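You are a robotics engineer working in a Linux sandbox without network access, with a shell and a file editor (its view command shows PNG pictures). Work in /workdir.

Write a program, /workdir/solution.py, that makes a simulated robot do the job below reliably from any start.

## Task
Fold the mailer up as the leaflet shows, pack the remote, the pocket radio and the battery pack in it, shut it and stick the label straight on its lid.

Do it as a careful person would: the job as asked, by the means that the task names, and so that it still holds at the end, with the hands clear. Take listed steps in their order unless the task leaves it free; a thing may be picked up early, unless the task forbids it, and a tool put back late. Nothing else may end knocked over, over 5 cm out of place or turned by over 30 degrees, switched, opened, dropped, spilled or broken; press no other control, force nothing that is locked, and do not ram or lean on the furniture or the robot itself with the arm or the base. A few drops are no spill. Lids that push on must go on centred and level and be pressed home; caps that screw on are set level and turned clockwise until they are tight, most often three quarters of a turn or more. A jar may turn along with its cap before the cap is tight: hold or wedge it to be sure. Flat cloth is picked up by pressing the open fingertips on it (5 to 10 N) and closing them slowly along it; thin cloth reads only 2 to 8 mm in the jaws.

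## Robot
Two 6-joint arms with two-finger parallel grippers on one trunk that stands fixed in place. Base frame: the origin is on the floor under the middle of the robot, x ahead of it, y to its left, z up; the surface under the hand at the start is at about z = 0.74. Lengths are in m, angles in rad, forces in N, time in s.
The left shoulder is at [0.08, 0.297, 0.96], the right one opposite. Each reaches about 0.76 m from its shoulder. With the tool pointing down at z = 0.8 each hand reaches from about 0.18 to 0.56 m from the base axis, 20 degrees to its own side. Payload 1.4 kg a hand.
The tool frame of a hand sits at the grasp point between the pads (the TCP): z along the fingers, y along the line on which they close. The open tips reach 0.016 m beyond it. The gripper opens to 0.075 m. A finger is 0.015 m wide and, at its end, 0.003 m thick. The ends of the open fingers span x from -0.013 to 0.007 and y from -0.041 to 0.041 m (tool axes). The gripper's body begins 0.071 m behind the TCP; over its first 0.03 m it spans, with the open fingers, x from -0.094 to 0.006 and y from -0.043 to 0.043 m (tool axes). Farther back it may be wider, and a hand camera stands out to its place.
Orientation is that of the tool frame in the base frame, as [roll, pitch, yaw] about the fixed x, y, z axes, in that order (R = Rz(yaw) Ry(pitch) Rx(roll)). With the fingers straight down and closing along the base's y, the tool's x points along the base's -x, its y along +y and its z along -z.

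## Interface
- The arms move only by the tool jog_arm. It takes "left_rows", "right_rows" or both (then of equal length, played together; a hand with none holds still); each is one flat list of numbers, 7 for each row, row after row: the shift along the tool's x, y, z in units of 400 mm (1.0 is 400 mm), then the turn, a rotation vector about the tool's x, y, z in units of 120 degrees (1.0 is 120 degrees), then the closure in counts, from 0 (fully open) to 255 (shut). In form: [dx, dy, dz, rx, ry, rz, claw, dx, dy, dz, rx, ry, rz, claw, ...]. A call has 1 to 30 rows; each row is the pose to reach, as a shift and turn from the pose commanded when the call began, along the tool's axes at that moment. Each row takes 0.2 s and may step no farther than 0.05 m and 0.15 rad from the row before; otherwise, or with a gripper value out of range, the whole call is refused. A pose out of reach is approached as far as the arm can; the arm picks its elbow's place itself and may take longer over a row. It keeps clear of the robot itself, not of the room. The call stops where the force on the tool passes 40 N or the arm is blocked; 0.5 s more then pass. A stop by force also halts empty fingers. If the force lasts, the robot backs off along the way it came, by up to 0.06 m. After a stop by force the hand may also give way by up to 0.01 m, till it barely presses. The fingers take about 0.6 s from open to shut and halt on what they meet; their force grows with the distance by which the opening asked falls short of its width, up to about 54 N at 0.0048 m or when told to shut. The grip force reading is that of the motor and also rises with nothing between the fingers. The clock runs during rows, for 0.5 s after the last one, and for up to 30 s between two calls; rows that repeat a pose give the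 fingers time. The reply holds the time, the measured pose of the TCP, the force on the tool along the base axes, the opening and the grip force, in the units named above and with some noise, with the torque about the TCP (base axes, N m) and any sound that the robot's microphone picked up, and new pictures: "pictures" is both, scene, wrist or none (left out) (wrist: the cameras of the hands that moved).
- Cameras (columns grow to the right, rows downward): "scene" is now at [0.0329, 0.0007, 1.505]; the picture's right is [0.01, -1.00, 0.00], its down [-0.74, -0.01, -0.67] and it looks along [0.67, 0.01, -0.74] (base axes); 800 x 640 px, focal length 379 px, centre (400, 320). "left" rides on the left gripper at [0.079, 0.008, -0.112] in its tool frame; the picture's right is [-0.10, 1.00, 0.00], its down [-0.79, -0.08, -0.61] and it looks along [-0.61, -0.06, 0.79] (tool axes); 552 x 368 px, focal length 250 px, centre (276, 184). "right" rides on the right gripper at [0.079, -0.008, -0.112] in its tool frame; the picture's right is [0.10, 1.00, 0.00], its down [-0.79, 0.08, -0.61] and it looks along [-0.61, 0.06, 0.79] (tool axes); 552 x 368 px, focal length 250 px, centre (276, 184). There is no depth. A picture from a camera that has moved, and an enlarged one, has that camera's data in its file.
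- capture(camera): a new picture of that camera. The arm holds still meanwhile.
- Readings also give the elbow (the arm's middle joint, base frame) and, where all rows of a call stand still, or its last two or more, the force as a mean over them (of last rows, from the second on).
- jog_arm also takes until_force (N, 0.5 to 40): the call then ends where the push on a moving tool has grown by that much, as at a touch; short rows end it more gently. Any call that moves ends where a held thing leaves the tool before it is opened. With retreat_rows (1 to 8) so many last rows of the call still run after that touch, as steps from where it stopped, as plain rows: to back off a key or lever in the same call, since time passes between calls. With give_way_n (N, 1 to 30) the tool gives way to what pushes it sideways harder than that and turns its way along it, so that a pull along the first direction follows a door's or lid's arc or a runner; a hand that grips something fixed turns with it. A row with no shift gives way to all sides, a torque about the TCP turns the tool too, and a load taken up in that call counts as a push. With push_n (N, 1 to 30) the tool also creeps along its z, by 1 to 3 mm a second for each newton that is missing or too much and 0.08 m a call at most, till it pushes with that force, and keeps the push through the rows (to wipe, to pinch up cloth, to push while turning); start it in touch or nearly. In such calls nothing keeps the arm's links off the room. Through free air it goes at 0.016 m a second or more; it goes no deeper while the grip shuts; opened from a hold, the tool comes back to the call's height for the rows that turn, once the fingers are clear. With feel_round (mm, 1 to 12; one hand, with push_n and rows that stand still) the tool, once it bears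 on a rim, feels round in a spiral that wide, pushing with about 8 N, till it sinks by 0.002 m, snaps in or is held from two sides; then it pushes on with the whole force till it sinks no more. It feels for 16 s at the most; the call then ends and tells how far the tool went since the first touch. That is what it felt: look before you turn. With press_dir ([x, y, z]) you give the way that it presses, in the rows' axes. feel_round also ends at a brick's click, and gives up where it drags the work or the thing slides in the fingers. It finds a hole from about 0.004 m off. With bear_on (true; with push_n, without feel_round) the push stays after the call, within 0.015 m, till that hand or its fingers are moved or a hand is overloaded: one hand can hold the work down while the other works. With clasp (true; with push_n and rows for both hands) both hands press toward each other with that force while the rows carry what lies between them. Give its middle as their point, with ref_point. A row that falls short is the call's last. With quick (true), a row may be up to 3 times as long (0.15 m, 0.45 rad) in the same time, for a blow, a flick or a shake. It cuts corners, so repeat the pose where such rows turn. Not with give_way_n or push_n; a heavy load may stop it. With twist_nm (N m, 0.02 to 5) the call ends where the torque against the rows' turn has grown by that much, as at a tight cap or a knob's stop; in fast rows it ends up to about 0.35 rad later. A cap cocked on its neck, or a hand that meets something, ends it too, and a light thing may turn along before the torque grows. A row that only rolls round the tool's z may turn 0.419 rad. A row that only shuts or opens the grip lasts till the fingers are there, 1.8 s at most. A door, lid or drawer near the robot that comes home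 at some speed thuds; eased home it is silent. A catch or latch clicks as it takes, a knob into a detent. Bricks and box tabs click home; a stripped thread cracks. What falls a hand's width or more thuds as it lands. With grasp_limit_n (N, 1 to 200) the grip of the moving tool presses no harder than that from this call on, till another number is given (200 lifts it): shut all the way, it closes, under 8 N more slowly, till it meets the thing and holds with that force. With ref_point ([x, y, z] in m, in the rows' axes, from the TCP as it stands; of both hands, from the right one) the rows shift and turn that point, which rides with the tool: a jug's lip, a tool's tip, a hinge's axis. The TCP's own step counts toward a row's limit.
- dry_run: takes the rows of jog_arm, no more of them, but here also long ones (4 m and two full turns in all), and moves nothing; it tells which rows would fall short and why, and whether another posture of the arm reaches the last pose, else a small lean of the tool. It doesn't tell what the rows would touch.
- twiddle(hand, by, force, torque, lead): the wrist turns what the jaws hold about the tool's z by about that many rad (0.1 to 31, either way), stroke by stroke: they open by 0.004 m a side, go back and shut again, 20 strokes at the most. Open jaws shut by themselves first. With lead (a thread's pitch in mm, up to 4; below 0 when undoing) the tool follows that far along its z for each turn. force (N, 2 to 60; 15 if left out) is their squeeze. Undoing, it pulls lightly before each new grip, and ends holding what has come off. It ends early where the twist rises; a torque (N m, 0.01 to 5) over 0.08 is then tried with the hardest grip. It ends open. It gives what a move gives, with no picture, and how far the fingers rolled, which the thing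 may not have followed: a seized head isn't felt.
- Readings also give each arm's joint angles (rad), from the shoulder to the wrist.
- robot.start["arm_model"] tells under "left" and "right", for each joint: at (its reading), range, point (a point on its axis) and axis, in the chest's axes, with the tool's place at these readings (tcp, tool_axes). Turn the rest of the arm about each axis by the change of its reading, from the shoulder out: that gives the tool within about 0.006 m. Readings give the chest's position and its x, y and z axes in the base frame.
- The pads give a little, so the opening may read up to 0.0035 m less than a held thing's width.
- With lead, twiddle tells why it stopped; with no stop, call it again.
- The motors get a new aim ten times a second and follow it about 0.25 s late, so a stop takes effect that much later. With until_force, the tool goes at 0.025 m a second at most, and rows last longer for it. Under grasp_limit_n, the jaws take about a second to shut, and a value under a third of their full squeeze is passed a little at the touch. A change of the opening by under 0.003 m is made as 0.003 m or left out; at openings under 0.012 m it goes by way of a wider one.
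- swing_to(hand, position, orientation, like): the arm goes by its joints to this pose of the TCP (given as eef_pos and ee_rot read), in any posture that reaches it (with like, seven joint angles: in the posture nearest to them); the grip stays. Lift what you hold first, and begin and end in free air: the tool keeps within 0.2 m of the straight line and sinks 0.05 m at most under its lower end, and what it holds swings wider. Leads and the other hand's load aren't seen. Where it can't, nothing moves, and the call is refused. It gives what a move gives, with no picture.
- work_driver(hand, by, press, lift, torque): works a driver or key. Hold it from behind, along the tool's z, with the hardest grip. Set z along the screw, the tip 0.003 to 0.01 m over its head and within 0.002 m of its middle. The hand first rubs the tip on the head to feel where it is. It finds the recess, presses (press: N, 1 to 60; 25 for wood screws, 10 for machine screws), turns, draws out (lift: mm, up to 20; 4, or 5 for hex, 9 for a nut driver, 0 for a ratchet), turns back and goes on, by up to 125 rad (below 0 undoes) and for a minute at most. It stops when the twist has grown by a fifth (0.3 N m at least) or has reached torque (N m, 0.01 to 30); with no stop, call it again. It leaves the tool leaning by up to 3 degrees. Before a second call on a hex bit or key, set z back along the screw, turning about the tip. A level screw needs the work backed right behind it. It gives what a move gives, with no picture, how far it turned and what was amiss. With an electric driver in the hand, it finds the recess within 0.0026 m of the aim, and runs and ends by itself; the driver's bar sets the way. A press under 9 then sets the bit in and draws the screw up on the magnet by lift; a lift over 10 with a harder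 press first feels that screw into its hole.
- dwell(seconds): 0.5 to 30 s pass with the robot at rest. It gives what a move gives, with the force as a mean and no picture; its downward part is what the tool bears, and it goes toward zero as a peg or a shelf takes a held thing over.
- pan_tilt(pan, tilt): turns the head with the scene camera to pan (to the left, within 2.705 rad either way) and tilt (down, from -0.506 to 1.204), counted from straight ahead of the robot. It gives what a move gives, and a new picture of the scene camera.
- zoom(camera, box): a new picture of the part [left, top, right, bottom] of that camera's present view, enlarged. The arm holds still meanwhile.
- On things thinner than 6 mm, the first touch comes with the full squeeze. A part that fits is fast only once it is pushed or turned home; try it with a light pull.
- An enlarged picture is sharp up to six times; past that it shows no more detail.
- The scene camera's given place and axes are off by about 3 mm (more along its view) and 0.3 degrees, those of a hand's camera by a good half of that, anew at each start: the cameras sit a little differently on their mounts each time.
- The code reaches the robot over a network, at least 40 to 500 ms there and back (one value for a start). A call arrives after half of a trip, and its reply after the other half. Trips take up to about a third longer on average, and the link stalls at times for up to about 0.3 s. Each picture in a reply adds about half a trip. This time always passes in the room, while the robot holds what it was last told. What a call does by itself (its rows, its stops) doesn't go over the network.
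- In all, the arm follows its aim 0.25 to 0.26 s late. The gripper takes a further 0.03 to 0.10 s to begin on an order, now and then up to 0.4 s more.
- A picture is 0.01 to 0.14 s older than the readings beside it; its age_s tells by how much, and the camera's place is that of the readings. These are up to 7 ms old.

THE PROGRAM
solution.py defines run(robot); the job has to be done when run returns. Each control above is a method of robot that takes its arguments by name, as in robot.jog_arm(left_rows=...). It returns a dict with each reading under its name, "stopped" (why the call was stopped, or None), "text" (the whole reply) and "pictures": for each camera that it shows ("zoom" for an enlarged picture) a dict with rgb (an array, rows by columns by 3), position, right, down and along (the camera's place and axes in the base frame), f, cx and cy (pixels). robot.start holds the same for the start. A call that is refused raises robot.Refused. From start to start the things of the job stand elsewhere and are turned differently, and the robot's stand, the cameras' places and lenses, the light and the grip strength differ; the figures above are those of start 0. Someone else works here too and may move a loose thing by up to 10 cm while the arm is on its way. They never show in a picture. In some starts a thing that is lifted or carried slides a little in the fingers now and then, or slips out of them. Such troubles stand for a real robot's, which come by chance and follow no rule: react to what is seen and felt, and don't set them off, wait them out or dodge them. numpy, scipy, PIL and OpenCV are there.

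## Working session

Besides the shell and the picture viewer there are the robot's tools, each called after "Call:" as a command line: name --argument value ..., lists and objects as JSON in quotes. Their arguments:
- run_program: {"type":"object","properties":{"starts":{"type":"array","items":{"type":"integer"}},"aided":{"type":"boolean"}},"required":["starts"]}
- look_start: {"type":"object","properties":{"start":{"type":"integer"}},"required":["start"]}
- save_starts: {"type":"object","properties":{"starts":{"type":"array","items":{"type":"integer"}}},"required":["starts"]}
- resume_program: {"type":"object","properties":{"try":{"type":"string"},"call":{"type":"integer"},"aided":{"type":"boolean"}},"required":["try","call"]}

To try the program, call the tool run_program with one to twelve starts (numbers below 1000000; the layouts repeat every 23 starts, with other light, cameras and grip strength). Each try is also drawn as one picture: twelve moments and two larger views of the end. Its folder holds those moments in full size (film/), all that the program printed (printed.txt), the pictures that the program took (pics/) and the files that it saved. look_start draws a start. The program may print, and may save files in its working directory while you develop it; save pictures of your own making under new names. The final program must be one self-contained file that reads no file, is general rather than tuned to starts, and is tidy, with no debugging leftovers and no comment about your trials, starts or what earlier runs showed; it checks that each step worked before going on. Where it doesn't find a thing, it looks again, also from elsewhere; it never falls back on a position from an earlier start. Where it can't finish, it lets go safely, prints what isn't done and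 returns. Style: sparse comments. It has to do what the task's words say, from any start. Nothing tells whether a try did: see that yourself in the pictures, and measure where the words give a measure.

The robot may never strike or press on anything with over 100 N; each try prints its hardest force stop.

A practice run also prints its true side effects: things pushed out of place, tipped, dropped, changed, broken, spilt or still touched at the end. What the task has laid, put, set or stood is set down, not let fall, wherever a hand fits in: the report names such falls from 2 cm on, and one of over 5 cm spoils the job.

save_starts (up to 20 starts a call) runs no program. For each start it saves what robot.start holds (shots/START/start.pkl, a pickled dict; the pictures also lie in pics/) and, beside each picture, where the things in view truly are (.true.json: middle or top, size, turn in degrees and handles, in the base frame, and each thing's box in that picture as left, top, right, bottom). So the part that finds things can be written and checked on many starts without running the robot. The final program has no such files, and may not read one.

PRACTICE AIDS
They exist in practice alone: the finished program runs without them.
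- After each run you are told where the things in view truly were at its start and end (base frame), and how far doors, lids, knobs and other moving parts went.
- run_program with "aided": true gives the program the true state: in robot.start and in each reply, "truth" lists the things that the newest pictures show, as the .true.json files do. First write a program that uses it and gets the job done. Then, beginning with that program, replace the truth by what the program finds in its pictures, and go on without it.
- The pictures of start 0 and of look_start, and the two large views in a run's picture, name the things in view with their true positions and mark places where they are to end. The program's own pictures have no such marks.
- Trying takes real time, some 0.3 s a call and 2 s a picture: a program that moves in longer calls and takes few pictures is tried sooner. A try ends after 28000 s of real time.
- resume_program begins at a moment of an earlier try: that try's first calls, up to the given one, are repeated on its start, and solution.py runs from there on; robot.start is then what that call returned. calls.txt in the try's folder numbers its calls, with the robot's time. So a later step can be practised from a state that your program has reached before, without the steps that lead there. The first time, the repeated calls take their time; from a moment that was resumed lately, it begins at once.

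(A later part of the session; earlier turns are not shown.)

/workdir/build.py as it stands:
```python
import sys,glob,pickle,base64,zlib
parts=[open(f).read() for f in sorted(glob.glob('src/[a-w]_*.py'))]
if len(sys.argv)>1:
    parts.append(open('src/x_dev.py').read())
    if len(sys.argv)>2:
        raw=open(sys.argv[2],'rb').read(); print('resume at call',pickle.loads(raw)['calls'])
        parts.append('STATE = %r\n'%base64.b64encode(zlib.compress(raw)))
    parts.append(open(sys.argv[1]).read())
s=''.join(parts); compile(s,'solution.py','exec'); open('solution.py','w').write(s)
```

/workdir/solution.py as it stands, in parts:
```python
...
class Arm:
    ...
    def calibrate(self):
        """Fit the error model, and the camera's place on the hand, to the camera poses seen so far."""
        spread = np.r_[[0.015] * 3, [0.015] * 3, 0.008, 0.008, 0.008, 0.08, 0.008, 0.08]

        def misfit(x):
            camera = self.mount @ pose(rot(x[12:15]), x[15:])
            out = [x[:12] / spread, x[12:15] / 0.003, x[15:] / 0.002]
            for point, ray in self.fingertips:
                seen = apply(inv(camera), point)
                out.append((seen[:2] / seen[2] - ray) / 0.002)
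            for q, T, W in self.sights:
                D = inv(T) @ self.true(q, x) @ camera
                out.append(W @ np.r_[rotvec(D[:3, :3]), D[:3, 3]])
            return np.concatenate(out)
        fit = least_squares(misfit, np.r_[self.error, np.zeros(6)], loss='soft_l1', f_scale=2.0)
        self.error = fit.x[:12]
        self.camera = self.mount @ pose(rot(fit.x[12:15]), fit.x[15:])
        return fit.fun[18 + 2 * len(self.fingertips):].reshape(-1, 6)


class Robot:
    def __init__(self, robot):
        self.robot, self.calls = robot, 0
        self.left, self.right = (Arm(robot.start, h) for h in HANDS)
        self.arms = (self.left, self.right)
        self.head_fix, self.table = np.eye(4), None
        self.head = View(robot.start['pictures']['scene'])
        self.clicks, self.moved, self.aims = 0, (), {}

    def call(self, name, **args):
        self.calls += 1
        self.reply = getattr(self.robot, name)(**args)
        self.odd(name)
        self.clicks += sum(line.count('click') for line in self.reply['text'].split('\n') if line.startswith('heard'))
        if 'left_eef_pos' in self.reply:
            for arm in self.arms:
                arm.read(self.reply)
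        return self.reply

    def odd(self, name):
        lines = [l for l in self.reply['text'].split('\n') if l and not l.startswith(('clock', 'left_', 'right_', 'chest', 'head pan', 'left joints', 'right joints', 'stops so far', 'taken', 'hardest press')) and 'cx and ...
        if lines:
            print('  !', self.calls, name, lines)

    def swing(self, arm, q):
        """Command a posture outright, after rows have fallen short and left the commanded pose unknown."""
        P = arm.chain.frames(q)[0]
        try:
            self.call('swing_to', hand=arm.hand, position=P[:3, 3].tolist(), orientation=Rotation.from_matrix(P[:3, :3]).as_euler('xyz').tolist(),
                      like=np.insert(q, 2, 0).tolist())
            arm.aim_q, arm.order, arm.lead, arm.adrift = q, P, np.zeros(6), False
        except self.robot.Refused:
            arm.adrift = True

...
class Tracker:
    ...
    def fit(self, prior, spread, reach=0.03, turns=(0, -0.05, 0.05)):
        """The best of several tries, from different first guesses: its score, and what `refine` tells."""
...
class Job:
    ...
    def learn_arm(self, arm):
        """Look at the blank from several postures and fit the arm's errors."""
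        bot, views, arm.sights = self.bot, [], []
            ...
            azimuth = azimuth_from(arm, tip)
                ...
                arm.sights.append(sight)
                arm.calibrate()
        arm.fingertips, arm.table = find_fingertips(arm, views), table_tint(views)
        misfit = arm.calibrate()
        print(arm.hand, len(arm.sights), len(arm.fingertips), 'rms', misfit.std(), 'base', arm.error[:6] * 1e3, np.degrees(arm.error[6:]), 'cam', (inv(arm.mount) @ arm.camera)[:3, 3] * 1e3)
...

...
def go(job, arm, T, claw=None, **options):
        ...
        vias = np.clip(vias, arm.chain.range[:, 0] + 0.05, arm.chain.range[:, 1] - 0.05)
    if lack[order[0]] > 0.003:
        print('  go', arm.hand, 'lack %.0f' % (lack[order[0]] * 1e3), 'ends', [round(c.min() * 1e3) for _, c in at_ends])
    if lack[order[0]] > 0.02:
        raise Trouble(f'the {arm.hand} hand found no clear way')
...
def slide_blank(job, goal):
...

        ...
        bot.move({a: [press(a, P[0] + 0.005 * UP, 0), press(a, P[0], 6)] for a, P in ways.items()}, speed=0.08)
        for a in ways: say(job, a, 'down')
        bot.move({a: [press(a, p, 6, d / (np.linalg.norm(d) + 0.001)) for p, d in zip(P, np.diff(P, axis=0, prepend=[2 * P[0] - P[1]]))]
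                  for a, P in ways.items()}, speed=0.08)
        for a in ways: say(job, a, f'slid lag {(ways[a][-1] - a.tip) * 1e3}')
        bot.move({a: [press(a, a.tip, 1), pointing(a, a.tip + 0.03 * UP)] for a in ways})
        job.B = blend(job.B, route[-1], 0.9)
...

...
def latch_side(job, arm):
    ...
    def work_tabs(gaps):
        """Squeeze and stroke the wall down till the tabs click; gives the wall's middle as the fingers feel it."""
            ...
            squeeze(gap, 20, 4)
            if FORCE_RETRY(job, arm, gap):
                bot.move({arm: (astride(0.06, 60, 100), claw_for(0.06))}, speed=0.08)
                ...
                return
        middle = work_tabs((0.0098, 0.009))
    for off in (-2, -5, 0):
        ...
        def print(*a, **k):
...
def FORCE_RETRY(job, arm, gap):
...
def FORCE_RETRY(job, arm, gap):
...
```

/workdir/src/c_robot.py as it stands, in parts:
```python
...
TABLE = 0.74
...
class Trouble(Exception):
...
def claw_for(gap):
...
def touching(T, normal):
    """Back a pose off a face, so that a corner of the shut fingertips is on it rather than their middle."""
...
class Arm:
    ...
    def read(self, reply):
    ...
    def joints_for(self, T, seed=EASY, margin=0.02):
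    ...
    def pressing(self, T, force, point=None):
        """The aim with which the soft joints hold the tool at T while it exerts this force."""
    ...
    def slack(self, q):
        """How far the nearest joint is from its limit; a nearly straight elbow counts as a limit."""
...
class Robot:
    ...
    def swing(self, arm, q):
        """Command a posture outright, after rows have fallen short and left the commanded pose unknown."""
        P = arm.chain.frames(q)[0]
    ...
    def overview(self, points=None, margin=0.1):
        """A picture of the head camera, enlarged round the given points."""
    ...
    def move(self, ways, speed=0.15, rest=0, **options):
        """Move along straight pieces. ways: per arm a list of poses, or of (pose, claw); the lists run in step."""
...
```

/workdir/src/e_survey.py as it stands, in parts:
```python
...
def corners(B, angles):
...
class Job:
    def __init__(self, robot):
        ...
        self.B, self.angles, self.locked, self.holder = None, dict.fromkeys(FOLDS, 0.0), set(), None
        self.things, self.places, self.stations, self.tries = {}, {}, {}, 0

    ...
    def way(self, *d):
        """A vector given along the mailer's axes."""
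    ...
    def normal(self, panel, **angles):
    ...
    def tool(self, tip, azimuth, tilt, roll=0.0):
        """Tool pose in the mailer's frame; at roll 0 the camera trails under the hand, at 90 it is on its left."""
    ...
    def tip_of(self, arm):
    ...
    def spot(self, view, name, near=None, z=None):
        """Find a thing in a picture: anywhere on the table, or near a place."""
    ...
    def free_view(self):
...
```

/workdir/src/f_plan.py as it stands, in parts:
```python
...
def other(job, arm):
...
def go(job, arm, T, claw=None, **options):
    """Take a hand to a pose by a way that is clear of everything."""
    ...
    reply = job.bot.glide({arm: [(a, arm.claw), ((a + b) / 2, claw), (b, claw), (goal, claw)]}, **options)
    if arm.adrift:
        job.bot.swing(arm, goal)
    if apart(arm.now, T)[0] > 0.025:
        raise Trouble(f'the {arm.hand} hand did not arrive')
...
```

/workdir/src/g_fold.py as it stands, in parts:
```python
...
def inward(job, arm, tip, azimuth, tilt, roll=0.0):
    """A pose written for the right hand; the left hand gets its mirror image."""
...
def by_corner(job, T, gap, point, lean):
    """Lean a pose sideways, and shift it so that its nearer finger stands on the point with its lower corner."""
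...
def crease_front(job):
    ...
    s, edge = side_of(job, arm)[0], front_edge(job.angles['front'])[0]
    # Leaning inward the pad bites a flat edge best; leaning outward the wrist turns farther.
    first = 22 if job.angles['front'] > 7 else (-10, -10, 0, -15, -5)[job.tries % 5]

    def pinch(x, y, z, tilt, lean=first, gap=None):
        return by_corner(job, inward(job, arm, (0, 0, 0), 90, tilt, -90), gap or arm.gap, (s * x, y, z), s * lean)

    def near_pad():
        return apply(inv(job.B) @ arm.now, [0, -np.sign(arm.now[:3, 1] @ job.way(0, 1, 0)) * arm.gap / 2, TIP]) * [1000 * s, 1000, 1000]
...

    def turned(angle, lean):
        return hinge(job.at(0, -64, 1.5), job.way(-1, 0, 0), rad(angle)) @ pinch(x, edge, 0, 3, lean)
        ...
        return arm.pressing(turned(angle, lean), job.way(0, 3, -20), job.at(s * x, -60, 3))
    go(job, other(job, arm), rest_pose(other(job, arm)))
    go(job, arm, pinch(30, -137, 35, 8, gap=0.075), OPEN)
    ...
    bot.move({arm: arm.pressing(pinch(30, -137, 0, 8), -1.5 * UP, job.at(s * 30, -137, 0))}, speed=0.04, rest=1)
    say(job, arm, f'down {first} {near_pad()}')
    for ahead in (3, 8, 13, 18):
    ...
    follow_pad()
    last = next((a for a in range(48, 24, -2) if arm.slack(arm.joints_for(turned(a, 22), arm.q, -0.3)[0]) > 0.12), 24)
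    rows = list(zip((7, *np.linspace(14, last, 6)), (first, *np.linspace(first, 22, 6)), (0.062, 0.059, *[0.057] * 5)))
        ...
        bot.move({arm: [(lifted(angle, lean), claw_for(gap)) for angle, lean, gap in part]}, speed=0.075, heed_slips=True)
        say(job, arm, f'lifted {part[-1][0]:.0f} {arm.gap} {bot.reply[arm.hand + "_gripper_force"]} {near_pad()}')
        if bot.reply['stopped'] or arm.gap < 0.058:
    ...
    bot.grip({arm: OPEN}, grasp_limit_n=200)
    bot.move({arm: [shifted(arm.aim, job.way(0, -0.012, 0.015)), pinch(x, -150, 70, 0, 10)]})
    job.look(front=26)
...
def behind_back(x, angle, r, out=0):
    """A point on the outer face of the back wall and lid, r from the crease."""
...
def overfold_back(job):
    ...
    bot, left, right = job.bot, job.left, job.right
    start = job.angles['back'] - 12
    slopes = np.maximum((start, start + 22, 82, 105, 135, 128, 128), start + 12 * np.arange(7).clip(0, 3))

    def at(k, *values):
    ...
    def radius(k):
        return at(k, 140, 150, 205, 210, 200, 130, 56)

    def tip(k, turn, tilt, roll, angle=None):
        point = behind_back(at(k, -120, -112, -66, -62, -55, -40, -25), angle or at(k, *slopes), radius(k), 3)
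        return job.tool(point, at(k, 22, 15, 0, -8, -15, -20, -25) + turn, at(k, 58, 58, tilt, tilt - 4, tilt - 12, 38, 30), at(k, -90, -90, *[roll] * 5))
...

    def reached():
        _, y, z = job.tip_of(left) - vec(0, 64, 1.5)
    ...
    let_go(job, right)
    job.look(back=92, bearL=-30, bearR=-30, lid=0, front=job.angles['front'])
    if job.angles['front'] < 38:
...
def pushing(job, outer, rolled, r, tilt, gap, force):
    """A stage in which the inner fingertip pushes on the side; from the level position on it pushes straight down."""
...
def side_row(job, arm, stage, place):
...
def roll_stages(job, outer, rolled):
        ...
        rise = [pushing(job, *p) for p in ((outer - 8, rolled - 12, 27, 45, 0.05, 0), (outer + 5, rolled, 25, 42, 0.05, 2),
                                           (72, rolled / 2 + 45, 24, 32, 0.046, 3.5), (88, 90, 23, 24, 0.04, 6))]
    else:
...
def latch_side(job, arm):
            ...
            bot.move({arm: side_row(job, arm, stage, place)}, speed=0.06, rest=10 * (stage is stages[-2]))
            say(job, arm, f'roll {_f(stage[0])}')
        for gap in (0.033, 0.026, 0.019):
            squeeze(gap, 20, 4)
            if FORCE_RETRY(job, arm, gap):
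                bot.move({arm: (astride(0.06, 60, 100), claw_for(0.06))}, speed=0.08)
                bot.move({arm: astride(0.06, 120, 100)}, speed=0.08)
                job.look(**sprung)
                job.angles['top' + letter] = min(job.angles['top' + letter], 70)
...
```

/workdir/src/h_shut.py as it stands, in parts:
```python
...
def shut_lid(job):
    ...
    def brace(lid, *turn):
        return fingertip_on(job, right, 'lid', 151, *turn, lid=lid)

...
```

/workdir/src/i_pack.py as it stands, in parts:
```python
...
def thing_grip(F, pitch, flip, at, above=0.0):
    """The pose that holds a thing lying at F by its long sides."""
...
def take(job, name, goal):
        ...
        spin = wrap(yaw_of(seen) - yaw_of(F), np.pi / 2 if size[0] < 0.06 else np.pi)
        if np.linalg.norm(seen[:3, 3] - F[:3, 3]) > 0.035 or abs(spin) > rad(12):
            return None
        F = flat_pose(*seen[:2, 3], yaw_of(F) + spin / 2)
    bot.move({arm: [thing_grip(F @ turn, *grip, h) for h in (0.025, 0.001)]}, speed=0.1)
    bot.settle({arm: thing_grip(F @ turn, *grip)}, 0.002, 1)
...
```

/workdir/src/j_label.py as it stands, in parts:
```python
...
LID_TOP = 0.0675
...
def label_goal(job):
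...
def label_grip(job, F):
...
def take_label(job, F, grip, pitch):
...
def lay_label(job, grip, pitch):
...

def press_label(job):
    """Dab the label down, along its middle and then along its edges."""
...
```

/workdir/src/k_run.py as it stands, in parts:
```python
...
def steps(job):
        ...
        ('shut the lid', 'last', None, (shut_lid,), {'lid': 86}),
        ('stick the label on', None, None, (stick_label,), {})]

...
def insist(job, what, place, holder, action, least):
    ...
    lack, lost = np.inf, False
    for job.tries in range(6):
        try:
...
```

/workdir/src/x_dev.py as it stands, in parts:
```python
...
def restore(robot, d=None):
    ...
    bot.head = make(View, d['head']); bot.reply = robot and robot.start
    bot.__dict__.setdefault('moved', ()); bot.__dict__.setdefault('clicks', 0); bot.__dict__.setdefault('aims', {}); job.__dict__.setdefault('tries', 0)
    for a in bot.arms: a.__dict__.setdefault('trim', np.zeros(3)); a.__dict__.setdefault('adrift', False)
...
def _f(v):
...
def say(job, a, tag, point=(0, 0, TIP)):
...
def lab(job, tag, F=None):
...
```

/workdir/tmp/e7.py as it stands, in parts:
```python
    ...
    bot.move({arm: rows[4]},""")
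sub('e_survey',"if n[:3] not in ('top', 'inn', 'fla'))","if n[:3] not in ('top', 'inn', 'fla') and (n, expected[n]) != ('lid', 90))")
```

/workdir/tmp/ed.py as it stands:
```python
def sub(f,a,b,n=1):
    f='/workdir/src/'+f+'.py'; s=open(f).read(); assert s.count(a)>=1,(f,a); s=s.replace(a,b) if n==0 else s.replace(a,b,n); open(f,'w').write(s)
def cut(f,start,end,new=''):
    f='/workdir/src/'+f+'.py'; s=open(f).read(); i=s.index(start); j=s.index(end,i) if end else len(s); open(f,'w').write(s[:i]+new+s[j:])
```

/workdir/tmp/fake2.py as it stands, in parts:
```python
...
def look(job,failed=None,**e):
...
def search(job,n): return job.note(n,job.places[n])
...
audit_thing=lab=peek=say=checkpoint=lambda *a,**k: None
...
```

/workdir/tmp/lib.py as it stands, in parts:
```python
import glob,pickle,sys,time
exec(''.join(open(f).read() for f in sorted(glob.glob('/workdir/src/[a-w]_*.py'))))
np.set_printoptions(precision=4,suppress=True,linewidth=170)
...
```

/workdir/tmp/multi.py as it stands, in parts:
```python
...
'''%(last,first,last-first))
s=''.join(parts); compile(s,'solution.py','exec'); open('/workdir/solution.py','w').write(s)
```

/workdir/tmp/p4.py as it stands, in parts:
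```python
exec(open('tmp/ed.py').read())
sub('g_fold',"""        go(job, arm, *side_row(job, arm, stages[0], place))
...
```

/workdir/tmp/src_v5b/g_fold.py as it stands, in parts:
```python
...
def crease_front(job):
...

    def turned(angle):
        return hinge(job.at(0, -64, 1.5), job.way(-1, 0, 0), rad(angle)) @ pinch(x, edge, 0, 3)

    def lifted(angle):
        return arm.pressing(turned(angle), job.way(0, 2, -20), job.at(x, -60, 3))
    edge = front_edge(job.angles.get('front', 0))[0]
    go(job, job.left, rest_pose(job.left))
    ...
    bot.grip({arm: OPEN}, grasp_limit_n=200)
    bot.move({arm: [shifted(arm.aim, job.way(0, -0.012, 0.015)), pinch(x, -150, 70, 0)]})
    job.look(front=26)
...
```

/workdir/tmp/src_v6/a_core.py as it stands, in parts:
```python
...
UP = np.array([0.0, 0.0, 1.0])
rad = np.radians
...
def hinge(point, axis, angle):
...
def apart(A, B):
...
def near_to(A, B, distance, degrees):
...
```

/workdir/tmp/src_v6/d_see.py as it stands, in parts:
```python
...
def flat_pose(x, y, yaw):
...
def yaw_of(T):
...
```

```bash
cd /workdir && cp -r src tmp/src_v7 && cat > tmp/p1.py <<'E'
exec(open('tmp/ed.py').read())
# go: re-sync
sub('f_plan',"""    if arm.adrift:
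        job.bot.swing(arm, goal)
""","""    if arm.adrift or not near_to(arm.now, T, 0.02, 3.5):
        job.bot.swing(arm, goal)
""")
sub('c_robot','"""Command a posture outright, after rows have fallen short and left the commanded pose unknown."""','"""Command a posture outright: rows are relative, and one that falls short leaves the commanded pose unknown."""')
# crease_front
cut('g_fold',"    # Leaning inward the pad bites","    def near_pad","""    # Leaning inward the pad bites a flat edge best; leaning outward the wrist turns farther.
    lean = 22 if job.angles['front'] > 5 else (22, -10, 22, 0)[job.tries % 4]

    def pinch(x, y, z, tilt, gap=None):
        return by_corner(job, inward(job, arm, (0, 0, 0), 90, tilt, -90), gap or arm.gap, (s * x, y, z), s * lean)

""")
cut('g_fold',"    def turned(angle, lean):","    go(job, other(job, arm), rest_pose","""    def turned(angle):
        return hinge(job.at(0, -64, 1.5), job.way(-1, 0, 0), rad(angle)) @ pinch(x, edge, 0, 3)

    def lifted(angle):
        return arm.pressing(turned(angle), job.way(0, 2, -20), job.at(s * x, -60, 3))
""")
sub('g_fold',"f'down {first} {near_pad()}'","f'down {lean} {near_pad()}'")
cut('g_fold',"    last = next((a for a in range(48, 24, -2)","        say(job, arm, f'lifted {part","""    last = next((a for a in range(48, 22, -2) if arm.slack(arm.joints_for(turned(a), arm.q, -0.3)[0]) > 0.1), 22)
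    rows = list(zip((7, *np.linspace(14, last, 6)), (0.062, 0.059, *[0.057] * 5)))
    for part in (rows[:3], rows[3:5], rows[5:]):
        bot.move({arm: [(lifted(angle), claw_for(gap)) for angle, gap in part]}, speed=0.07, heed_slips=True)
""")
sub('g_fold',"pinch(x, -150, 70, 0, 10)]","pinch(x, -150, 70, 0)]")
sub('k_run',"for job.tries in range(6):","for job.tries in range(12 if action[0] is crease_front else 6):")
# overfold_back
sub('g_fold',"    start = job.angles['back'] - 12\n","    start, deeper = job.angles['back'] - 12, np.clip(job.angles['wingL'] - 10, 0, 22)\n")
sub('g_fold',"at(k, 140, 150, 205, 210, 200, 130, 56)","at(k, 140, 145, 185, 210, 200, 130, 56)")
cut('g_fold',"        point = behind_back(at(k, -120","    def reached","""        point = behind_back(at(k, deeper - 118, deeper - 104, -60, -58, -55, -40, -25), angle or at(k, *slopes), radius(k), 3)
        azimuth = at(k, 22, 15, 0, -8, -15, -20, -25) + turn * np.clip(k / 2 - 0.7, 0, 1)
        return job.tool(point, azimuth, at(k, 58, 60, 60, tilt - 2, tilt - 12, 38, 30), at(k, -90, -90, *[roll] * 5))

    def press(k, force, angle=None, drag=0.0):
        slope = angle or at(k, *slopes)
        inward_push = job.way(at(k, 0, 1.5, 1.5, 0, 0, 0, 0), 0, 0)
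        return tip(k, *option, angle), force * (job.normal('back', back=slope) + drag * job.normal('back', back=slope + 90)) + inward_push

""")
sub('g_fold',"job.look(back=92, bearL=-30, bearR=-30, lid=0, front=job.angles['front'])","job.look(failed={'back': start + 12, 'bearL': 0, 'bearR': 0, 'wingL': 25}, back=92, bearL=-30, bearR=-30, lid=0, front=job.angles['front'])")
# latch
sub('g_fold',"(72, rolled / 2 + 45, 24, 32, 0.046, 3.5)","(76, rolled + 8, 24, 32, 0.046, 2.5)")
sub('g_fold',"""            say(job, arm, f'roll {_f(stage[0])}')
""","""            say(job, arm, f'roll {_f(stage[0])}')
            if stage is stages[-4] and (job.tip_of(arm)[::2] * [s, 1] > (107, 57)).all():
                # The fingertip stands on the wall's top instead of beyond it.
                for again in ((88, 72, 20, 24, 0.04, 0), (88, 80, 30, 24, 0.04, 0), (90, 105, 26, 20, 0.034, 6)):
                    bot.move({arm: side_row(job, arm, pushing(job, *again), place)}, speed=0.06)
                    say(job, arm, f'relief {again}')
""")
sub('h_shut',"'lid', 151, *turn","'lid', 155, *turn")
# take
cut('i_pack',"        if np.linalg.norm(seen[:3, 3] - F[:3, 3]) > 0.035","    bot.move({arm: [thing_grip(F @ turn, *grip, h) for h in (0.025","""        off = (seen - F)[:2, 3]
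        # The head's view prevails only if it shows the thing at the same place again.
        if (np.linalg.norm(off) > 0.018 or abs(spin) > rad(12)) and not near_to(F, job.disputed, 0.008, 180):
            job.disputed = F
            return None
        F = flat_pose(*F[:2, 3] + off * min(1, 0.014 / np.linalg.norm(off)), yaw_of(F) + np.clip(spin / 2, -0.1, 0.1))
""")
sub('e_survey',"self.things, self.places, self.stations, self.tries = {}, {}, {}, 0","self.things, self.places, self.stations, self.tries, self.disputed = {}, {}, {}, 0, np.eye(4)")
# label
cut('j_label',"def press_label(job):","ZZZZ","") if False else None
s=open('src/j_label.py').read(); s=s[:s.index("def press_label(job):")]+'''def label_on_lid(job):
    job.free_view()
    job.look()
    view = job.bot.overview(corners(job.B, job.angles), 0.3)
    seen = job.spot(view, 'label', job.B[:3, 3], TABLE + LID_TOP)
    audit_thing(job, view, 'label', seen)
    return seen is not None and apart(seen, label_goal(job))[0] < 0.04


def stick_label(job):
    if job.tries and label_on_lid(job):
        return
    job.free_view()
    F = job.search('label')
    grip, taking, laying = label_grip(job, F)
    take_label(job, F, grip, taking)
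    lay_label(job, grip, laying)
    if not label_on_lid(job):
        raise Trouble('the label is not on the lid')


def press_label(job):
    """Dab the label down, along its middle and then along its edges."""
    arm = job.right

    def tip(y, z, force=0):
        return arm.pressing(touching(inward(job, arm, (20, y, LID_TOP * 1000 + z), 90, 24, 0), -UP), -force * UP)
    for gap, ys in ((0, range(13, -53, -13)), (0, (26, 39, 52)), (0.052, range(52, -53, -26))):
        go(job, arm, tip(ys[0], 15), claw_for(gap))
        for y in ys:
            job.bot.move({arm: [tip(y, 7), tip(y, 0), tip(y, 0, 6), tip(y, 0, 6.1), tip(y, 0), tip(y, 9)]}, speed=0.07)
        lab(job, 'dabbed')
    if not label_on_lid(job):
        raise Trouble('the label is not on the lid')
'''
open('src/j_label.py','w').write(s)
sub('k_run',"        ('stick the label on', None, None, (stick_label,), {})]","        ('stick the label on', None, None, (stick_label,), {}),\n        ('press the label down', None, None, (press_label,), {})]")
sub('x_dev',"job.__dict__.setdefault('tries', 0)","job.__dict__.setdefault('tries', 0); job.__dict__.setdefault('disputed', np.eye(4))")
E
python3 tmp/p1.py; grep -n "def near_to" -A4 src/*.py; cat tmp/fall.sh; cat tmp/fake2.py | head -120
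```

```text
src/a_core.py:64:def near_to(A, B, distance, degrees):
src/a_core.py-65-    return max(np.divide(apart(A, B), (distance, rad(degrees)))) < 1
src/a_core.py-66-
src/a_core.py-67-
src/a_core.py-68-def wrap(a, period=2 * np.pi):
#!/bin/bash
# dry-run all layouts into /tmp/fake/N.txt
mkdir -p /tmp/fake; for s in ${@:-0 1 2 3 4 5 6 7 8 9 10 11}; do echo $s; done | xargs -P2 -I{} sh -c 'OMP_NUM_THREADS=1 OPENBLAS_NUM_THREADS=1 python3 /workdir/tmp/fake2.py {} > /tmp/fake/{}.txt 2>&1'
for s in ${@:-0 1 2 3 4 5 6 7 8 9 10 11}; do echo "#### $s"; awk '/^== STEP/{st=$3} /holder vs/{next} /   call /{if(seen[st]++)next} /places|DREW|GAVE|CRASH|Error|FAKE|sim time|go |room -(1[2-9]|[2-9][0-9])|arms -[3-9]|arms -[1-9][0-9]|things -|stand -[1-9][0-9]|joint [01] /{print st":"$0}' /tmp/fake/$s.txt | cut -c1-150; done
"""kinematic dry run of the whole job:  python3 tmp/fake2.py START [first last]"""
import sys,os,pickle,glob,numpy as np,time
exec(''.join(open(f).read() for f in sorted(glob.glob('/workdir/src/[a-x]_*.py'))))
os.makedirs('/tmp/fake',exist_ok=True); os.chdir('/tmp/fake')
N=int(sys.argv[1])
class Refused(Exception): pass
class Fake:
    Refused=Refused
    def __init__(s):
        s.start=pickle.load(open(f'/workdir/shots/{N}/start.pkl','rb')); s.arms={h:Arm(s.start,h) for h in HANDS}
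        s.order={h:a.order.copy() for h,a in s.arms.items()}; s.q={h:a.q.copy() for h,a in s.arms.items()}; s.claw={h:0 for h in HANDS}; s.t=0; s.n=0; s.pics=0
    def reply(s,dt):
        s.t+=dt+0.3; r=dict(clock=s.t,stopped=None,text='',pictures={})
        for h in HANDS:
            T=s.arms[h].chain.frames(s.q[h])[0]
            r[h+'_eef_pos']=T[:3,3].tolist(); r[h+'_ee_rot']=Rotation.from_matrix(T[:3,:3]).as_euler('xyz').tolist()
            r[h+'_joint angles']=np.insert(s.q[h],2,0).tolist(); r[h+'_finger_gap']=max(0.002,round(0.075*(1-s.claw[h]/255),4)); r[h+'_wrist_force']=[0,0,0]; r[h+'_gripper_force']=0
        for k in ('scene','zoom','left','right'): r['pictures'][k]=s.start['pictures']['scene']
        return r
    def check(s):
        A,B=(s.arms[h].balls(s.q[h],0.075*(1-s.claw[h]/255)) for h in HANDS)
        jm=min(np.minimum(s.q[h]-a.chain.range[:,0],a.chain.range[:,1]-s.q[h]).min() for h,a in s.arms.items())
        T=[job.things[n] for n in ('feeder','leaflet','wall') if n in job.things]
        for h,X in zip(HANDS,(A,B)):
            g=gap_to_blocks(X,FIXED[1:])
            if g.min()<-0.006 and os.environ.get('V'): print('     STAND',s.n,h,g.argmin(),(X[g.argmin()]*1e3).round(),'tip',(apply(s.arms[h].true(s.q[h]),[0,0,TIP])*1e3).round())
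            if T:
                g=gap_to_blocks(X,T)
                if g.min()<-0.006 and os.environ.get('V'): print('     THING',s.n,h,g.argmin(),(X[g.argmin()]*1e3).round(),'%.0f'%(g.min()*1e3),'tip',(apply(s.arms[h].true(s.q[h]),[0,0,TIP])*1e3).round())
        return [jm*1e2,1e3*gap_to_balls(A,B).min(),1e3*gap_to_blocks(np.vstack([A,B]),FIXED[1:]).min(),1e3*gap_to_blocks(np.vstack([A,B]),T).min() if T else 99]
    def jog_arm(s,**k):
        s.n+=1; rows={h:np.reshape(k[h+'_rows'],(-1,7)) for h in HANDS if h+'_rows' in k}; n=len(next(iter(rows.values()))); assert n<=30
        O=dict(s.order); C=[]
        for i in range(n):
            for h,r in rows.items():
                T=O[h]@pose(rot(r[i,3:6]*rad(120)),r[i,:3]*0.4); d,a=apart(T,s.order[h])
                if d>0.05 or a>0.15: print('   FAKE refused step',h,i,d,a)
                s.order[h]=T; s.q[h],m=s.arms[h].chain.solve(T,s.q[h]); s.claw[h]=r[i,6]
                if m>0.002: print('   FAKE miss',h,i,m)
            if i%2==0 or i==n-1: C.append(s.check())
        c=np.min(C,0)
        if c[0]<1.5 or c[1:].min()<2: print('   call',s.n,'rows',n,list(rows),'joint %.0f arms %.0f stand %.0f things %.0f'%tuple(c),'<<<<<<')
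        return s.reply(0.2*n+0.5)
    def __getattr__(s,name):
        if name.startswith('_'): raise AttributeError
        def f(**k): s.n+=1; return s.reply(k.get('seconds',0))
        return f
d=pickle.load(open(f'/workdir/runs/{"048" if N<12 else "057"}_start{N}/survey.pkl','rb'))
TR={t['name'].replace('pocket ',''):t for w in d['views'].values() for t in w['truth'] or []}
def get_ready(job):
    job.park(); job.B=d['B']; w=d['views']['all']; v=View.__new__(View); v.__dict__.update(w['view']); v.table=table_tint([v])
    job.bot.overview=lambda *a: v
    job.measure_room()
    for n in SIZES: job.note(n,shifted(flat_pose(*TR[n]['centre'][:2],rad(TR[n]['yaw'])),0.075*UP*(n=='label')))
    print('low',job.low,'high',job.high)
def look(job,failed=None,**e):
    job.angles.update(e); job.bot.robot.pics+=1; job.bot.clicks=2
    if 'last_goal' in globals() and last_goal is not None: pass
Job.get_ready=get_ready; Job.look=look
def search(job,n): return job.note(n,job.places[n])
Job.search=search; Job.spot=lambda job,view,name,near=None,z=None: label_goal(job) if z else None
find_thing=lambda *a,**k: None
holds=lambda arm,name: True
robot_mask=lambda *a: 0
audit_thing=lab=peek=say=checkpoint=lambda *a,**k: None
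_sd=set_down
def set_down(job,name,goal,*a):
    _sd(job,name,goal,*a); job.places[name]=flat_pose(*goal[:2,3],yaw_of(goal)); print('  SET',name,goal[:2,3])
def seek_in_box(job,name): job.note(name,job.places[name]); return True
_dn=draw_near
def draw_near(job,name):
    _dn(job,name); F=job.places[name]; job.places[name]=flat_pose(*(F[:2,3]-0.035*unit((F[:3,3]-job.left.chain.point[0])[:2])),yaw_of(F)); print('  DREW',name)
_ins=insist
def insist(job,what,place,holder,action,least):
    bring(job,place,holder); action[0](job,*action[1:])
_tw=twist
def twist(job,arm,panel,*a):
    h=other(job,arm); b=h.balls(h.joints_for(h.held,h.q)[0],0)
    print('  FAKE holder vs',panel,'%.0f'%(1e3*min(gap_to_blocks(b,panel_blocks(job.B,{**job.angles,'lid':l,panel:x},[n for n in PANELS if n not in (panel,'lid')])).min() for x in range(0,110,10) for l in (0,4))))
    _tw(job,arm,panel,*a)
f=Fake(); job=Job(f); t0=time.time()
dev_run(f,0,int(sys.argv[2]) if len(sys.argv)>2 else 99,job)
print('sim time %.0f calls %d looks %d cpu %.0f'%(f.t,f.n,f.pics,time.time()-t0))
```

```bash
cd /workdir && cat > tmp/p2.py <<'E'
exec(open('tmp/ed.py').read())
sub('f_plan',"""        job.bot.swing(arm, goal)
    if apart""","""        job.bot.swing(arm, goal)
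        reply = None
    if apart""")
sub('i_pack',"and not near_to(F, job.disputed, 0.008, 180):","and apart(F, job.disputed)[0] > 0.008:")
sub('i_pack',"off * min(1, 0.014 / np.linalg.norm(off))","np.clip(off, -0.012, 0.012)")
E
python3 tmp/p2.py; tmp/fall.sh 1 16 4 11 14 19 2 5 >/tmp/fall.txt; cat /tmp/fall.txt | cut -c1-130; for s in 1 16 4 11 14 19 2 5; do awk '/^== STEP/{p=($3==5)} p' /tmp/fake/$s.txt | grep "choose the lid"; done
```

```text
#### 1
1:places [0.39 0.13] [0.39 0.13] [0.39 0.23] [0.39 0.14]
5:   call 73 rows 9 ['right'] joint 48 arms 391 stand 8 things -12 <<<<<<
12:   call 142 rows 12 ['right'] joint 45 arms 141 stand 53 things -5 <<<<<<
23:  choose a wing r [55.0, 0.0] room -12 slack 0.70 flap:-12@1/fin10
25:   call 335 rows 16 ['left'] joint 25 arms -8 stand 47 things 94 <<<<<<
27:sim time 929 calls 375 looks 39 cpu 30
#### 16
1:places [0.382 0.12 ] [0.39 0.12] [0.39 0.16] [0.39 0.07]
23:  choose a wing r [55.0, 0.0] room -14 slack 0.63 flap:-14@1/fin10
25:   call 347 rows 15 ['left'] joint 27 arms -6 stand 36 things 74 <<<<<<
27:sim time 926 calls 388 looks 39 cpu 33
#### 4
1:places [0.3887 0.06  ] [0.39 0.06] [0.39 0.14] [0.39 0.05]
25:   call 322 rows 15 ['left'] joint 33 arms -7 stand 36 things 110 <<<<<<
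27:sim time 883 calls 363 looks 39 cpu 32
#### 11
1:places [0.424 0.   ] [0.39 0.  ] [0.39 0.02] [0.39 0.05]
25:   call 321 rows 15 ['left'] joint 33 arms -7 stand 36 things 169 <<<<<<
26:   call 342 rows 5 ['right'] joint 66 arms -5 stand 64 things 308 <<<<<<
27:sim time 881 calls 364 looks 38 cpu 32
#### 14
1:places [0.424 0.   ] [0.39 0.  ] [0.39 0.  ] [0.39 0.05]
24:  choose the label r [0.0, 1.0, 40.0, 25.0] room -23 slack 0.06 stand:-23@4/arm8
27:sim time 921 calls 385 looks 38 cpu 32
#### 19
1:places [0.421 0.   ] [0.39 0.  ] [0.39 0.04] [0.39 0.05]
18:  choose the radio l [0.0, 0.0, 0.0, 43.0, -1.0, 0.0] room -12 slack 0.59 topL:-12@3/body11 outerL:-11@3/body11 innerL:-9@3/bod
25:   call 319 rows 16 ['left'] joint 58 arms -4 stand 40 things 168 <<<<<<
27:sim time 879 calls 360 looks 38 cpu 32
#### 2
1:places [0.382 0.   ] [0.39 0.  ] [0.39 0.06] [0.39 0.05]
23:  choose a wing r [55.0, 0.0] room -14 slack 0.63 flap:-14@1/fin10
25:   call 342 rows 15 ['left'] joint 30 arms -7 stand 36 things 215 <<<<<<
27:sim time 919 calls 385 looks 38 cpu 31
#### 5
1:places [0.39 0.  ] [0.39 0.  ] [0.39 0.04] [0.39 0.05]
25:   call 331 rows 15 ['left'] joint 37 arms -7 stand 36 things 189 <<<<<<
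27:sim time 897 calls 374 looks 38 cpu 31
  choose the lid l [16.0, 58.0, -60.0] room -8 slack 0.28 wingL:-8@2/fin9 flap:0@4/fin9
  choose the lid l [8.0, 58.0, -60.0] room -8 slack 0.28 wingL:-8@2/fin9 flap:1@4/fin9
  choose the lid l [0.0, 58.0, -90.0] room -8 slack 0.25 wingL:-8@2/fin9
  choose the lid l [0.0, 58.0, -90.0] room -8 slack 0.39 wingL:-8@2/fin9
  choose the lid l [8.0, 58.0, -60.0] room -8 slack 0.47 wingL:-8@2/fin9 flap:1@4/fin9
  choose the lid l [0.0, 58.0, -90.0] room -8 slack 0.38 wingL:-8@2/fin9
  choose the lid l [0.0, 58.0, -90.0] room -8 slack 0.31 wingL:-8@2/fin9
  choose the lid l [0.0, 58.0, -90.0] room -8 slack 0.47 wingL:-8@2/fin9
```

```bash
cd /workdir && for d in runs/052_* runs/058_*; do echo -n "$d $(grep -E '^(GAVE|ALL DONE|CRASH)' $d/log.txt | cut -c1-50); "; done; echo; cat > tmp/strip.py <<'E'
"""the clean one-file build: python3 tmp/strip.py [out]"""
import glob,re,ast,sys
s=''.join(open(f).read() for f in sorted(glob.glob('/workdir/src/[a-w]_*.py')))
def sub(a,b='',n=1):
    global s
    assert s.count(a)==n,(a,s.count(a))
    s=s.replace(a,b)
def cut(a,b,new=''):
    global s
    assert s.count(a)==1,(a,s.count(a))
    i=s.index(a); j=s.index(b,i); s=s[:i]+new+s[j:]
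cut("    def odd(self, name):","    def swing(")
sub("        self.odd(name)\n"); sub("        self.calls += 1\n"); sub("self.robot, self.calls = robot, 0","self.robot = robot")
cut("            if FORCE_RETRY(","        middle = work_tabs((0.0098")
cut("    if lack[order[0]] > 0.003:\n","    if lack[order[0]] > 0.02")
sub("        return fit.fun[18 + 2 * len(self.fingertips):].reshape(-1, 6)\n"); sub("misfit = arm.calibrate()","arm.calibrate()")
sub("        for a in ways: say(job, a, 'down')\n"); cut("        for a in ways: say(job, a, f'slid","        bot.move({a: [press(a, a.tip, 1)")
s=re.sub(r"(?m)^ +(say|lab|peek|explain|audit|audit_thing)\(.*\)\n","",s)
s=re.sub(r"(?m)^ +print\(('blank'|arm\.hand|'slide'|'places').*\)\n","",s)
ast.parse(s)
open(sys.argv[1] if len(sys.argv)>1 else '/workdir/solution.py','w').write(s)
print(len(s.split('\n')),'lines'); print('\n'.join(l.strip() for l in s.split('\n') if 'print(' in l))
E
python3 tmp/strip.py tmp/clean.py; python3 -m pyflakes tmp/clean.py 2>&1 | head; cat tmp/full.py; python3 build.py tmp/full.py
```

```text
runs/052_start0 GAVE UP stick the label on ['insist:2286']; runs/052_start1 GAVE UP crease the back wall ['insist:2286']; runs/052_start10 GAVE UP stick the label on ['insist:2286']; runs/052_start11 GAVE UP lock the left side ['insist:2286']; runs/052_start2 GAVE UP crease the back wall ['insist:2286']; runs/052_start3 GAVE UP shut the lid ['insist:2286']; runs/052_start4 GAVE UP crease the back wall ['insist:2286']; runs/052_start5 GAVE UP raise the left side ['insist:2286']; runs/052_start6 GAVE UP shut the lid ['insist:2286']; runs/052_start7 GAVE UP crease the front wall ['insist:2286']; runs/052_start8 GAVE UP pack the remote ['insist:2286']; runs/052_start9 GAVE UP lock the right side ['insist:2286']; runs/058_start1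 GAVE UP lock the right side ['insist:2405']; runs/058_start12 GAVE UP crease the front wall ['insist:2405']; runs/058_start13 ALL DONE; runs/058_start14 GAVE UP crease the front wall ['insist:2405']; runs/058_start15 GAVE UP raise the back wall ['insist:2405']; runs/058_start16 GAVE UP crease the front wall ['insist:2405']; runs/058_start17 GAVE UP lock the left side ['insist:2405']; runs/058_start18 GAVE UP shut the lid ['insist:2405']; runs/058_start19 GAVE UP crease the front wall ['insist:2405']; runs/058_start20 GAVE UP shut the lid ['insist:2405']; runs/058_start21 GAVE UP lock the left side ['insist:2405']; runs/058_start22 ALL DONE; 
2442 lines
print(f'{what}: {lack:.0f} degrees short')
print(f'{what}: {trouble}')
print('Not done: ' + ', '.join(step[0] for step in todo))
print(f'The hands are not parked: {trouble}')
python3.13: No module named pyflakes
def run(robot):
    dev_run(robot, quiet=True)
```

Call:
run_program --starts '[47,50,57,60,62,65,63,64,66,67,54,56]' --aided true

```text
start 47: the program ran to its end; ended at 1095 s after 554 calls; force stops 6, the hardest at 41 N; side effects: parcel front is still touched; parcel left roll is still touched; parcel left inner is still touched; picture: runs/062_start47/film.png
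truly, at the start (base frame, m): mailer middle [0.403, 0.129, 0.741], turned -123.0 degrees; remote middle [0.476, 0.436, 0.748], turned -10.0 degrees; mailer inside top [0.406, 0.127, 0.743], turned -123.0 degrees; pocket radio middle [0.316, 0.432, 0.749], turned -54.0 degrees; battery pack middle [0.642, 0.489, 0.748], turned 87.0 degrees; label middle [0.345, -0.22, 0.815], turned -88.0 degrees; mailer right wall top middle [0.308, -0.015, 0.741], turned to 0.0 degrees (shut 90.0, open 0.0); mailer right inner wall middle [0.289, -0.044, 0.741], turned to 0.0 degrees (shut 90.0, open 0.0); mailer right outer wall middle [0.328, 0.015, 0.741], turned to 0.0 degrees (shut 90.0, open 0.0); mailer right front ear middle [0.253, 0.074, 0.741], turned to -0.0 degrees (shut 90.0, open 0.0); mailer left front ear middle [0.394, 0.289, 0.741], turned to -0.0 degrees (shut 90.0, open 0.0); mailer front wall middle [0.323, 0.182, 0.741], turned to 0.0 degrees (shut 90.0, open 0.0); mailer right back ear middle [0.412, -0.031, 0.741], turned to 0.0 degrees (shut 90.0, open 0.0); label feeder middle [0.371, -0.219, 0.777], turned -88.0 degrees; mailer left outer wall middle [0.478, 0.243, 0.741], turned to 0.0 degrees (shut 90.0, open 0.0); mailer back wall middle [0.484, 0.076, 0.741], turned to -0.0 degrees (shut 90.0, open 0.0)
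truly, at the end (base frame, m): mailer middle [0.395, 0.126, 0.742], turned -93.0 degrees; remote middle [0.424, 0.499, 0.748], turned -46.0 degrees; pocket radio middle [0.303, 0.484, 0.749], turned -90.0 degrees; battery pack middle [0.642, 0.489, 0.748], turned 87.0 degrees; mailer left wall top middle [0.401, 0.226, 0.808], turned to 73.6 degrees (shut 90.0, open 0.0); mailer front wall middle [0.332, 0.129, 0.774], turned to 90.0 degrees (shut 90.0, open 0.0); mailer left outer wall middle [0.401, 0.229, 0.774], turned to 89.6 degrees (shut 90.0, open 0.0); mailer left inner wall middle [0.399, 0.192, 0.816], turned to 2.7 degrees (shut 90.0, open 0.0); mailer left front ear middle [0.365, 0.227, 0.773], turned to 89.6 degrees (shut 90.0, open 0.0); mailer right front ear middle [0.355, 0.027, 0.773], turned to 89.6 degrees (shut 90.0, open 0.0); mailer left back ear middle [0.437, 0.223, 0.774], turned to 91.0 degrees (shut 90.0, open 0.0); mailer right inner wall middle [0.391, 0.029, 0.776], turned to 97.9 degrees (shut 90.0, open 0.0); mailer left lid wing middle [0.457, 0.209, 0.874], turned to 103.6 degrees (shut 90.0, open 0.0); mailer right outer wall middle [0.39, 0.022, 0.774], turned to 89.6 degrees (shut 90.0, open 0.0); mailer right wall top middle [0.39, 0.026, 0.807], turned to 81.4 degrees (shut 90.0, open 0.0); mailer back wall middle [0.461, 0.122, 0.774], turned to 87.8 degrees (shut 90.0, open 0.0)
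truly, parts that move: mailer right wall top turns from 90 (shut) to 0 (open) degrees: 0 at the start, -0.4 to 98.2 on the way, 81.4 at the end; mailer right inner wall turns from 90 (shut) to 0 (open) degrees: 0 at the start, 0 to 109.7 on the way, 97.9 at the end; mailer right outer wall turns from 90 (shut) to 0 (open) degrees: 0 at the start, -0.8 to 90.4 on the way, 89.6 at the end; mailer right front ear turns from 90 (shut) to 0 (open) degrees: -0 at the start, -3.7 to 151.4 on the way, 89.6 at the end; mailer left front ear turns from 90 (shut) to 0 (open) degrees: -0 at the start, -3.7 to 146.9 on the way, 89.6 at the end; mailer front wall turns from 90 (shut) to 0 (open) degrees: 0 at the start, 0 to 136.4 on the way, 90 at the end; mailer right back ear turns from 90 (shut) to 0 (open) degrees: 0 at the start, -27.8 to 151.4 on the way, 89.6 at the end; mailer left outer wall turns from 90 (shut) to 0 (open) degrees: 0 at the start, 0 to 91.1 on the way, 89.6 at the end
GAVE UP lock the left side ['insist:2496']

start 50: the program ran to its end; ended at 1306 s after 596 calls; force stops 0; side effects: none; picture: runs/062_start50/film.png
truly, at the start (base frame, m): mailer middle [0.327, 0.101, 0.741], turned -93.0 degrees; remote middle [0.611, 0.345, 0.748], turned -1.0 degrees; mailer inside top [0.331, 0.101, 0.743], turned -93.0 degrees; pocket radio middle [0.382, 0.483, 0.749], turned 133.0 degrees; battery pack middle [0.589, 0.482, 0.748], turned -155.0 degrees; label middle [0.536, -0.203, 0.815], turned -112.0 degrees; mailer right front ear middle [0.227, -0.023, 0.741], turned to -0.0 degrees (shut 90.0, open 0.0); mailer right outer wall middle [0.321, -0.035, 0.741], turned to 0.0 degrees (shut 90.0, open 0.0); mailer front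 wall middle [0.231, 0.105, 0.741], turned to 0.0 degrees (shut 90.0, open 0.0); mailer right wall top middle [0.32, -0.071, 0.741], turned to 0.0 degrees (shut 90.0, open 0.0); mailer right inner wall middle [0.318, -0.106, 0.741], turned to 0.0 degrees (shut 90.0, open 0.0); mailer right back ear middle [0.417, -0.032, 0.741], turned to 0.0 degrees (shut 90.0, open 0.0); mailer back wall middle [0.424, 0.097, 0.741], turned to -0.0 degrees (shut 90.0, open 0.0); mailer left inner wall middle [0.337, 0.308, 0.741], turned to 0.0 degrees (shut 90.0, open 0.0); mailer left front ear middle [0.238, 0.234, 0.741], turned to -0.0 degrees (shut 90.0, open 0.0); mailer left wall top middle [0.335, 0.273, 0.741], turned to 0.0 degrees (shut 90.0, open 0.0)
truly, at the end (base frame, m): mailer middle [0.39, 0.05, 0.741], turned -89.0 degrees; remote middle [0.431, 0.05, 0.751], turned -89.0 degrees; mailer inside top [0.394, 0.05, 0.743], turned -89.0 degrees; pocket radio middle [0.372, 0.021, 0.752], turned 92.0 degrees; battery pack middle [0.368, 0.106, 0.751], turned 91.0 degrees; label middle [0.536, -0.203, 0.815], turned -112.0 degrees; mailer left lid wing middle [0.385, 0.141, 0.82], turned to 91.9 degrees (shut 90.0, open 0.0); mailer left wall top middle [0.388, 0.15, 0.807], turned to 80.6 degrees (shut 90.0, open 0.0); mailer left outer wall middle [0.388, 0.154, 0.774], turned to 89.7 degrees (shut 90.0, open 0.0); mailer left inner wall middle [0.388, 0.146, 0.776], turned to 98.7 degrees (shut 90.0, open 0.0)
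truly, parts that move: mailer right front ear turns from 90 (shut) to 0 (open) degrees: -0 at the start, -4.5 to 152.4 on the way, 89.6 at the end; mailer right outer wall turns from 90 (shut) to 0 (open) degrees: 0 at the start, -0.6 to 90.4 on the way, 89.6 at the end; mailer front wall turns from 90 (shut) to 0 (open) degrees: 0 at the start, 0 to 137 on the way, 91.1 at the end; mailer right wall top turns from 90 (shut) to 0 (open) degrees: 0 at the start, -0.4 to 99.3 on the way, 82 at the end; mailer right inner wall turns from 90 (shut) to 0 (open) degrees: 0 at the start, 0 to 98.6 on the way, 97.3 at the end; mailer right back ear turns from 90 (shut) to 0 (open) degrees: 0 at the start, -30.3 to 171.9 on the way, 89.6 at the end; mailer back wall turns from 90 (shut) to 0 (open) degrees: -0 at the start, -0.7 to 148.9 on the way, 91.2 at the end; mailer left inner wall turns from 90 (shut) to 0 (open) degrees: 0 at the start, -0.1 to 109.3 on the way, 98.7 at the end
GAVE UP shut the lid ['insist:2496']

start 57: the program ran to its end; ended at 1098 s after 527 calls; force stops 0; side effects: none; picture: runs/062_start57/film.png
truly, at the start (base frame, m): mailer middle [0.421, 0.061, 0.741], turned -60.0 degrees; remote middle [0.629, 0.505, 0.748], turned -86.0 degrees; mailer inside top [0.424, 0.063, 0.743], turned -60.0 degrees; pocket radio middle [0.362, 0.342, 0.749], turned 143.0 degrees; battery pack middle [0.486, 0.521, 0.748], turned 176.0 degrees; label middle [0.539, -0.327, 0.815], turned -72.0 degrees; mailer front wall middle [0.337, 0.013, 0.741], turned to 0.0 degrees (shut 90.0, open 0.0); mailer left front ear middle [0.274, 0.125, 0.741], turned to -0.0 degrees (shut 90.0, open 0.0); mailer right front ear middle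 [0.402, -0.098, 0.741], turned to -0.0 degrees (shut 90.0, open 0.0); mailer left inner wall middle [0.317, 0.24, 0.741], turned to 0.0 degrees (shut 90.0, open 0.0); mailer left outer wall middle [0.353, 0.178, 0.741], turned to 0.0 degrees (shut 90.0, open 0.0); mailer left wall top middle [0.335, 0.209, 0.741], turned to 0.0 degrees (shut 90.0, open 0.0); mailer right outer wall middle [0.489, -0.057, 0.741], turned to 0.0 degrees (shut 90.0, open 0.0); mailer right wall top middle [0.507, -0.088, 0.741], turned to 0.0 degrees (shut 90.0, open 0.0); mailer back wall middle [0.505, 0.109, 0.741], turned to -0.0 degrees (shut 90.0, open 0.0); mailer left back ear middle [0.439, 0.22, 0.741], turned to 0.0 degrees (shut 90.0, open 0.0)
truly, at the end (base frame, m): mailer middle [0.402, 0.038, 0.741], turned -89.0 degrees; remote middle [0.441, 0.04, 0.751], turned 92.0 degrees; mailer inside top [0.406, 0.038, 0.743], turned -89.0 degrees; pocket radio middle [0.383, 0.009, 0.752], turned 92.0 degrees; battery pack middle [0.382, 0.089, 0.751], turned 91.0 degrees; label middle [0.413, 0.014, 0.806], turned -90.0 degrees; mailer left wall top middle [0.401, 0.138, 0.807], turned to 82.0 degrees (shut 90.0, open 0.0); mailer left front ear middle [0.365, 0.138, 0.773], turned to 89.6 degrees (shut 90.0, open 0.0); mailer left outer wall middle [0.4, 0.142, 0.774], turned to 89.6 degrees (shut 90.0, open 0.0); label feeder middle [0.564, -0.319, 0.777], turned -72.0 degrees; mailer left inner wall middle [0.401, 0.135, 0.775], turned to 97.3 degrees (shut 90.0, open 0.0); mailer left lid wing middle [0.401, 0.131, 0.78], turned to 89.2 degrees (shut 90.0, open 0.0)
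truly, parts that move: mailer front wall turns from 90 (shut) to 0 (open) degrees: 0 at the start, 0 to 136.5 on the way, 89.4 at the end; mailer left front ear turns from 90 (shut) to 0 (open) degrees: -0 at the start, -3.7 to 153.3 on the way, 89.6 at the end; mailer right front ear turns from 90 (shut) to 0 (open) degrees: -0 at the start, -3.7 to 150.7 on the way, 89.6 at the end; mailer left inner wall turns from 90 (shut) to 0 (open) degrees: 0 at the start, -0.1 to 104.7 on the way, 97.3 at the end; mailer left outer wall turns from 90 (shut) to 0 (open) degrees: 0 at the start, 0 to 90.4 on the way, 89.6 at the end; mailer left wall top turns from 90 (shut) to 0 (open) degrees: 0 at the start, 0 to 98.6 on the way, 82 at the end; mailer right outer wall turns from 90 (shut) to 0 (open) degrees: 0 at the start, -0.6 to 90.4 on the way, 89.6 at the end; mailer right wall top turns from 90 (shut) to 0 (open) degrees: 0 at the start, -0.4 to 98 on the way, 82.6 at the end
ALL DONE

start 60: the program ran to its end; ended at 1233 s after 553 calls; force stops 0; side effects: none; picture: runs/062_start60/film.png
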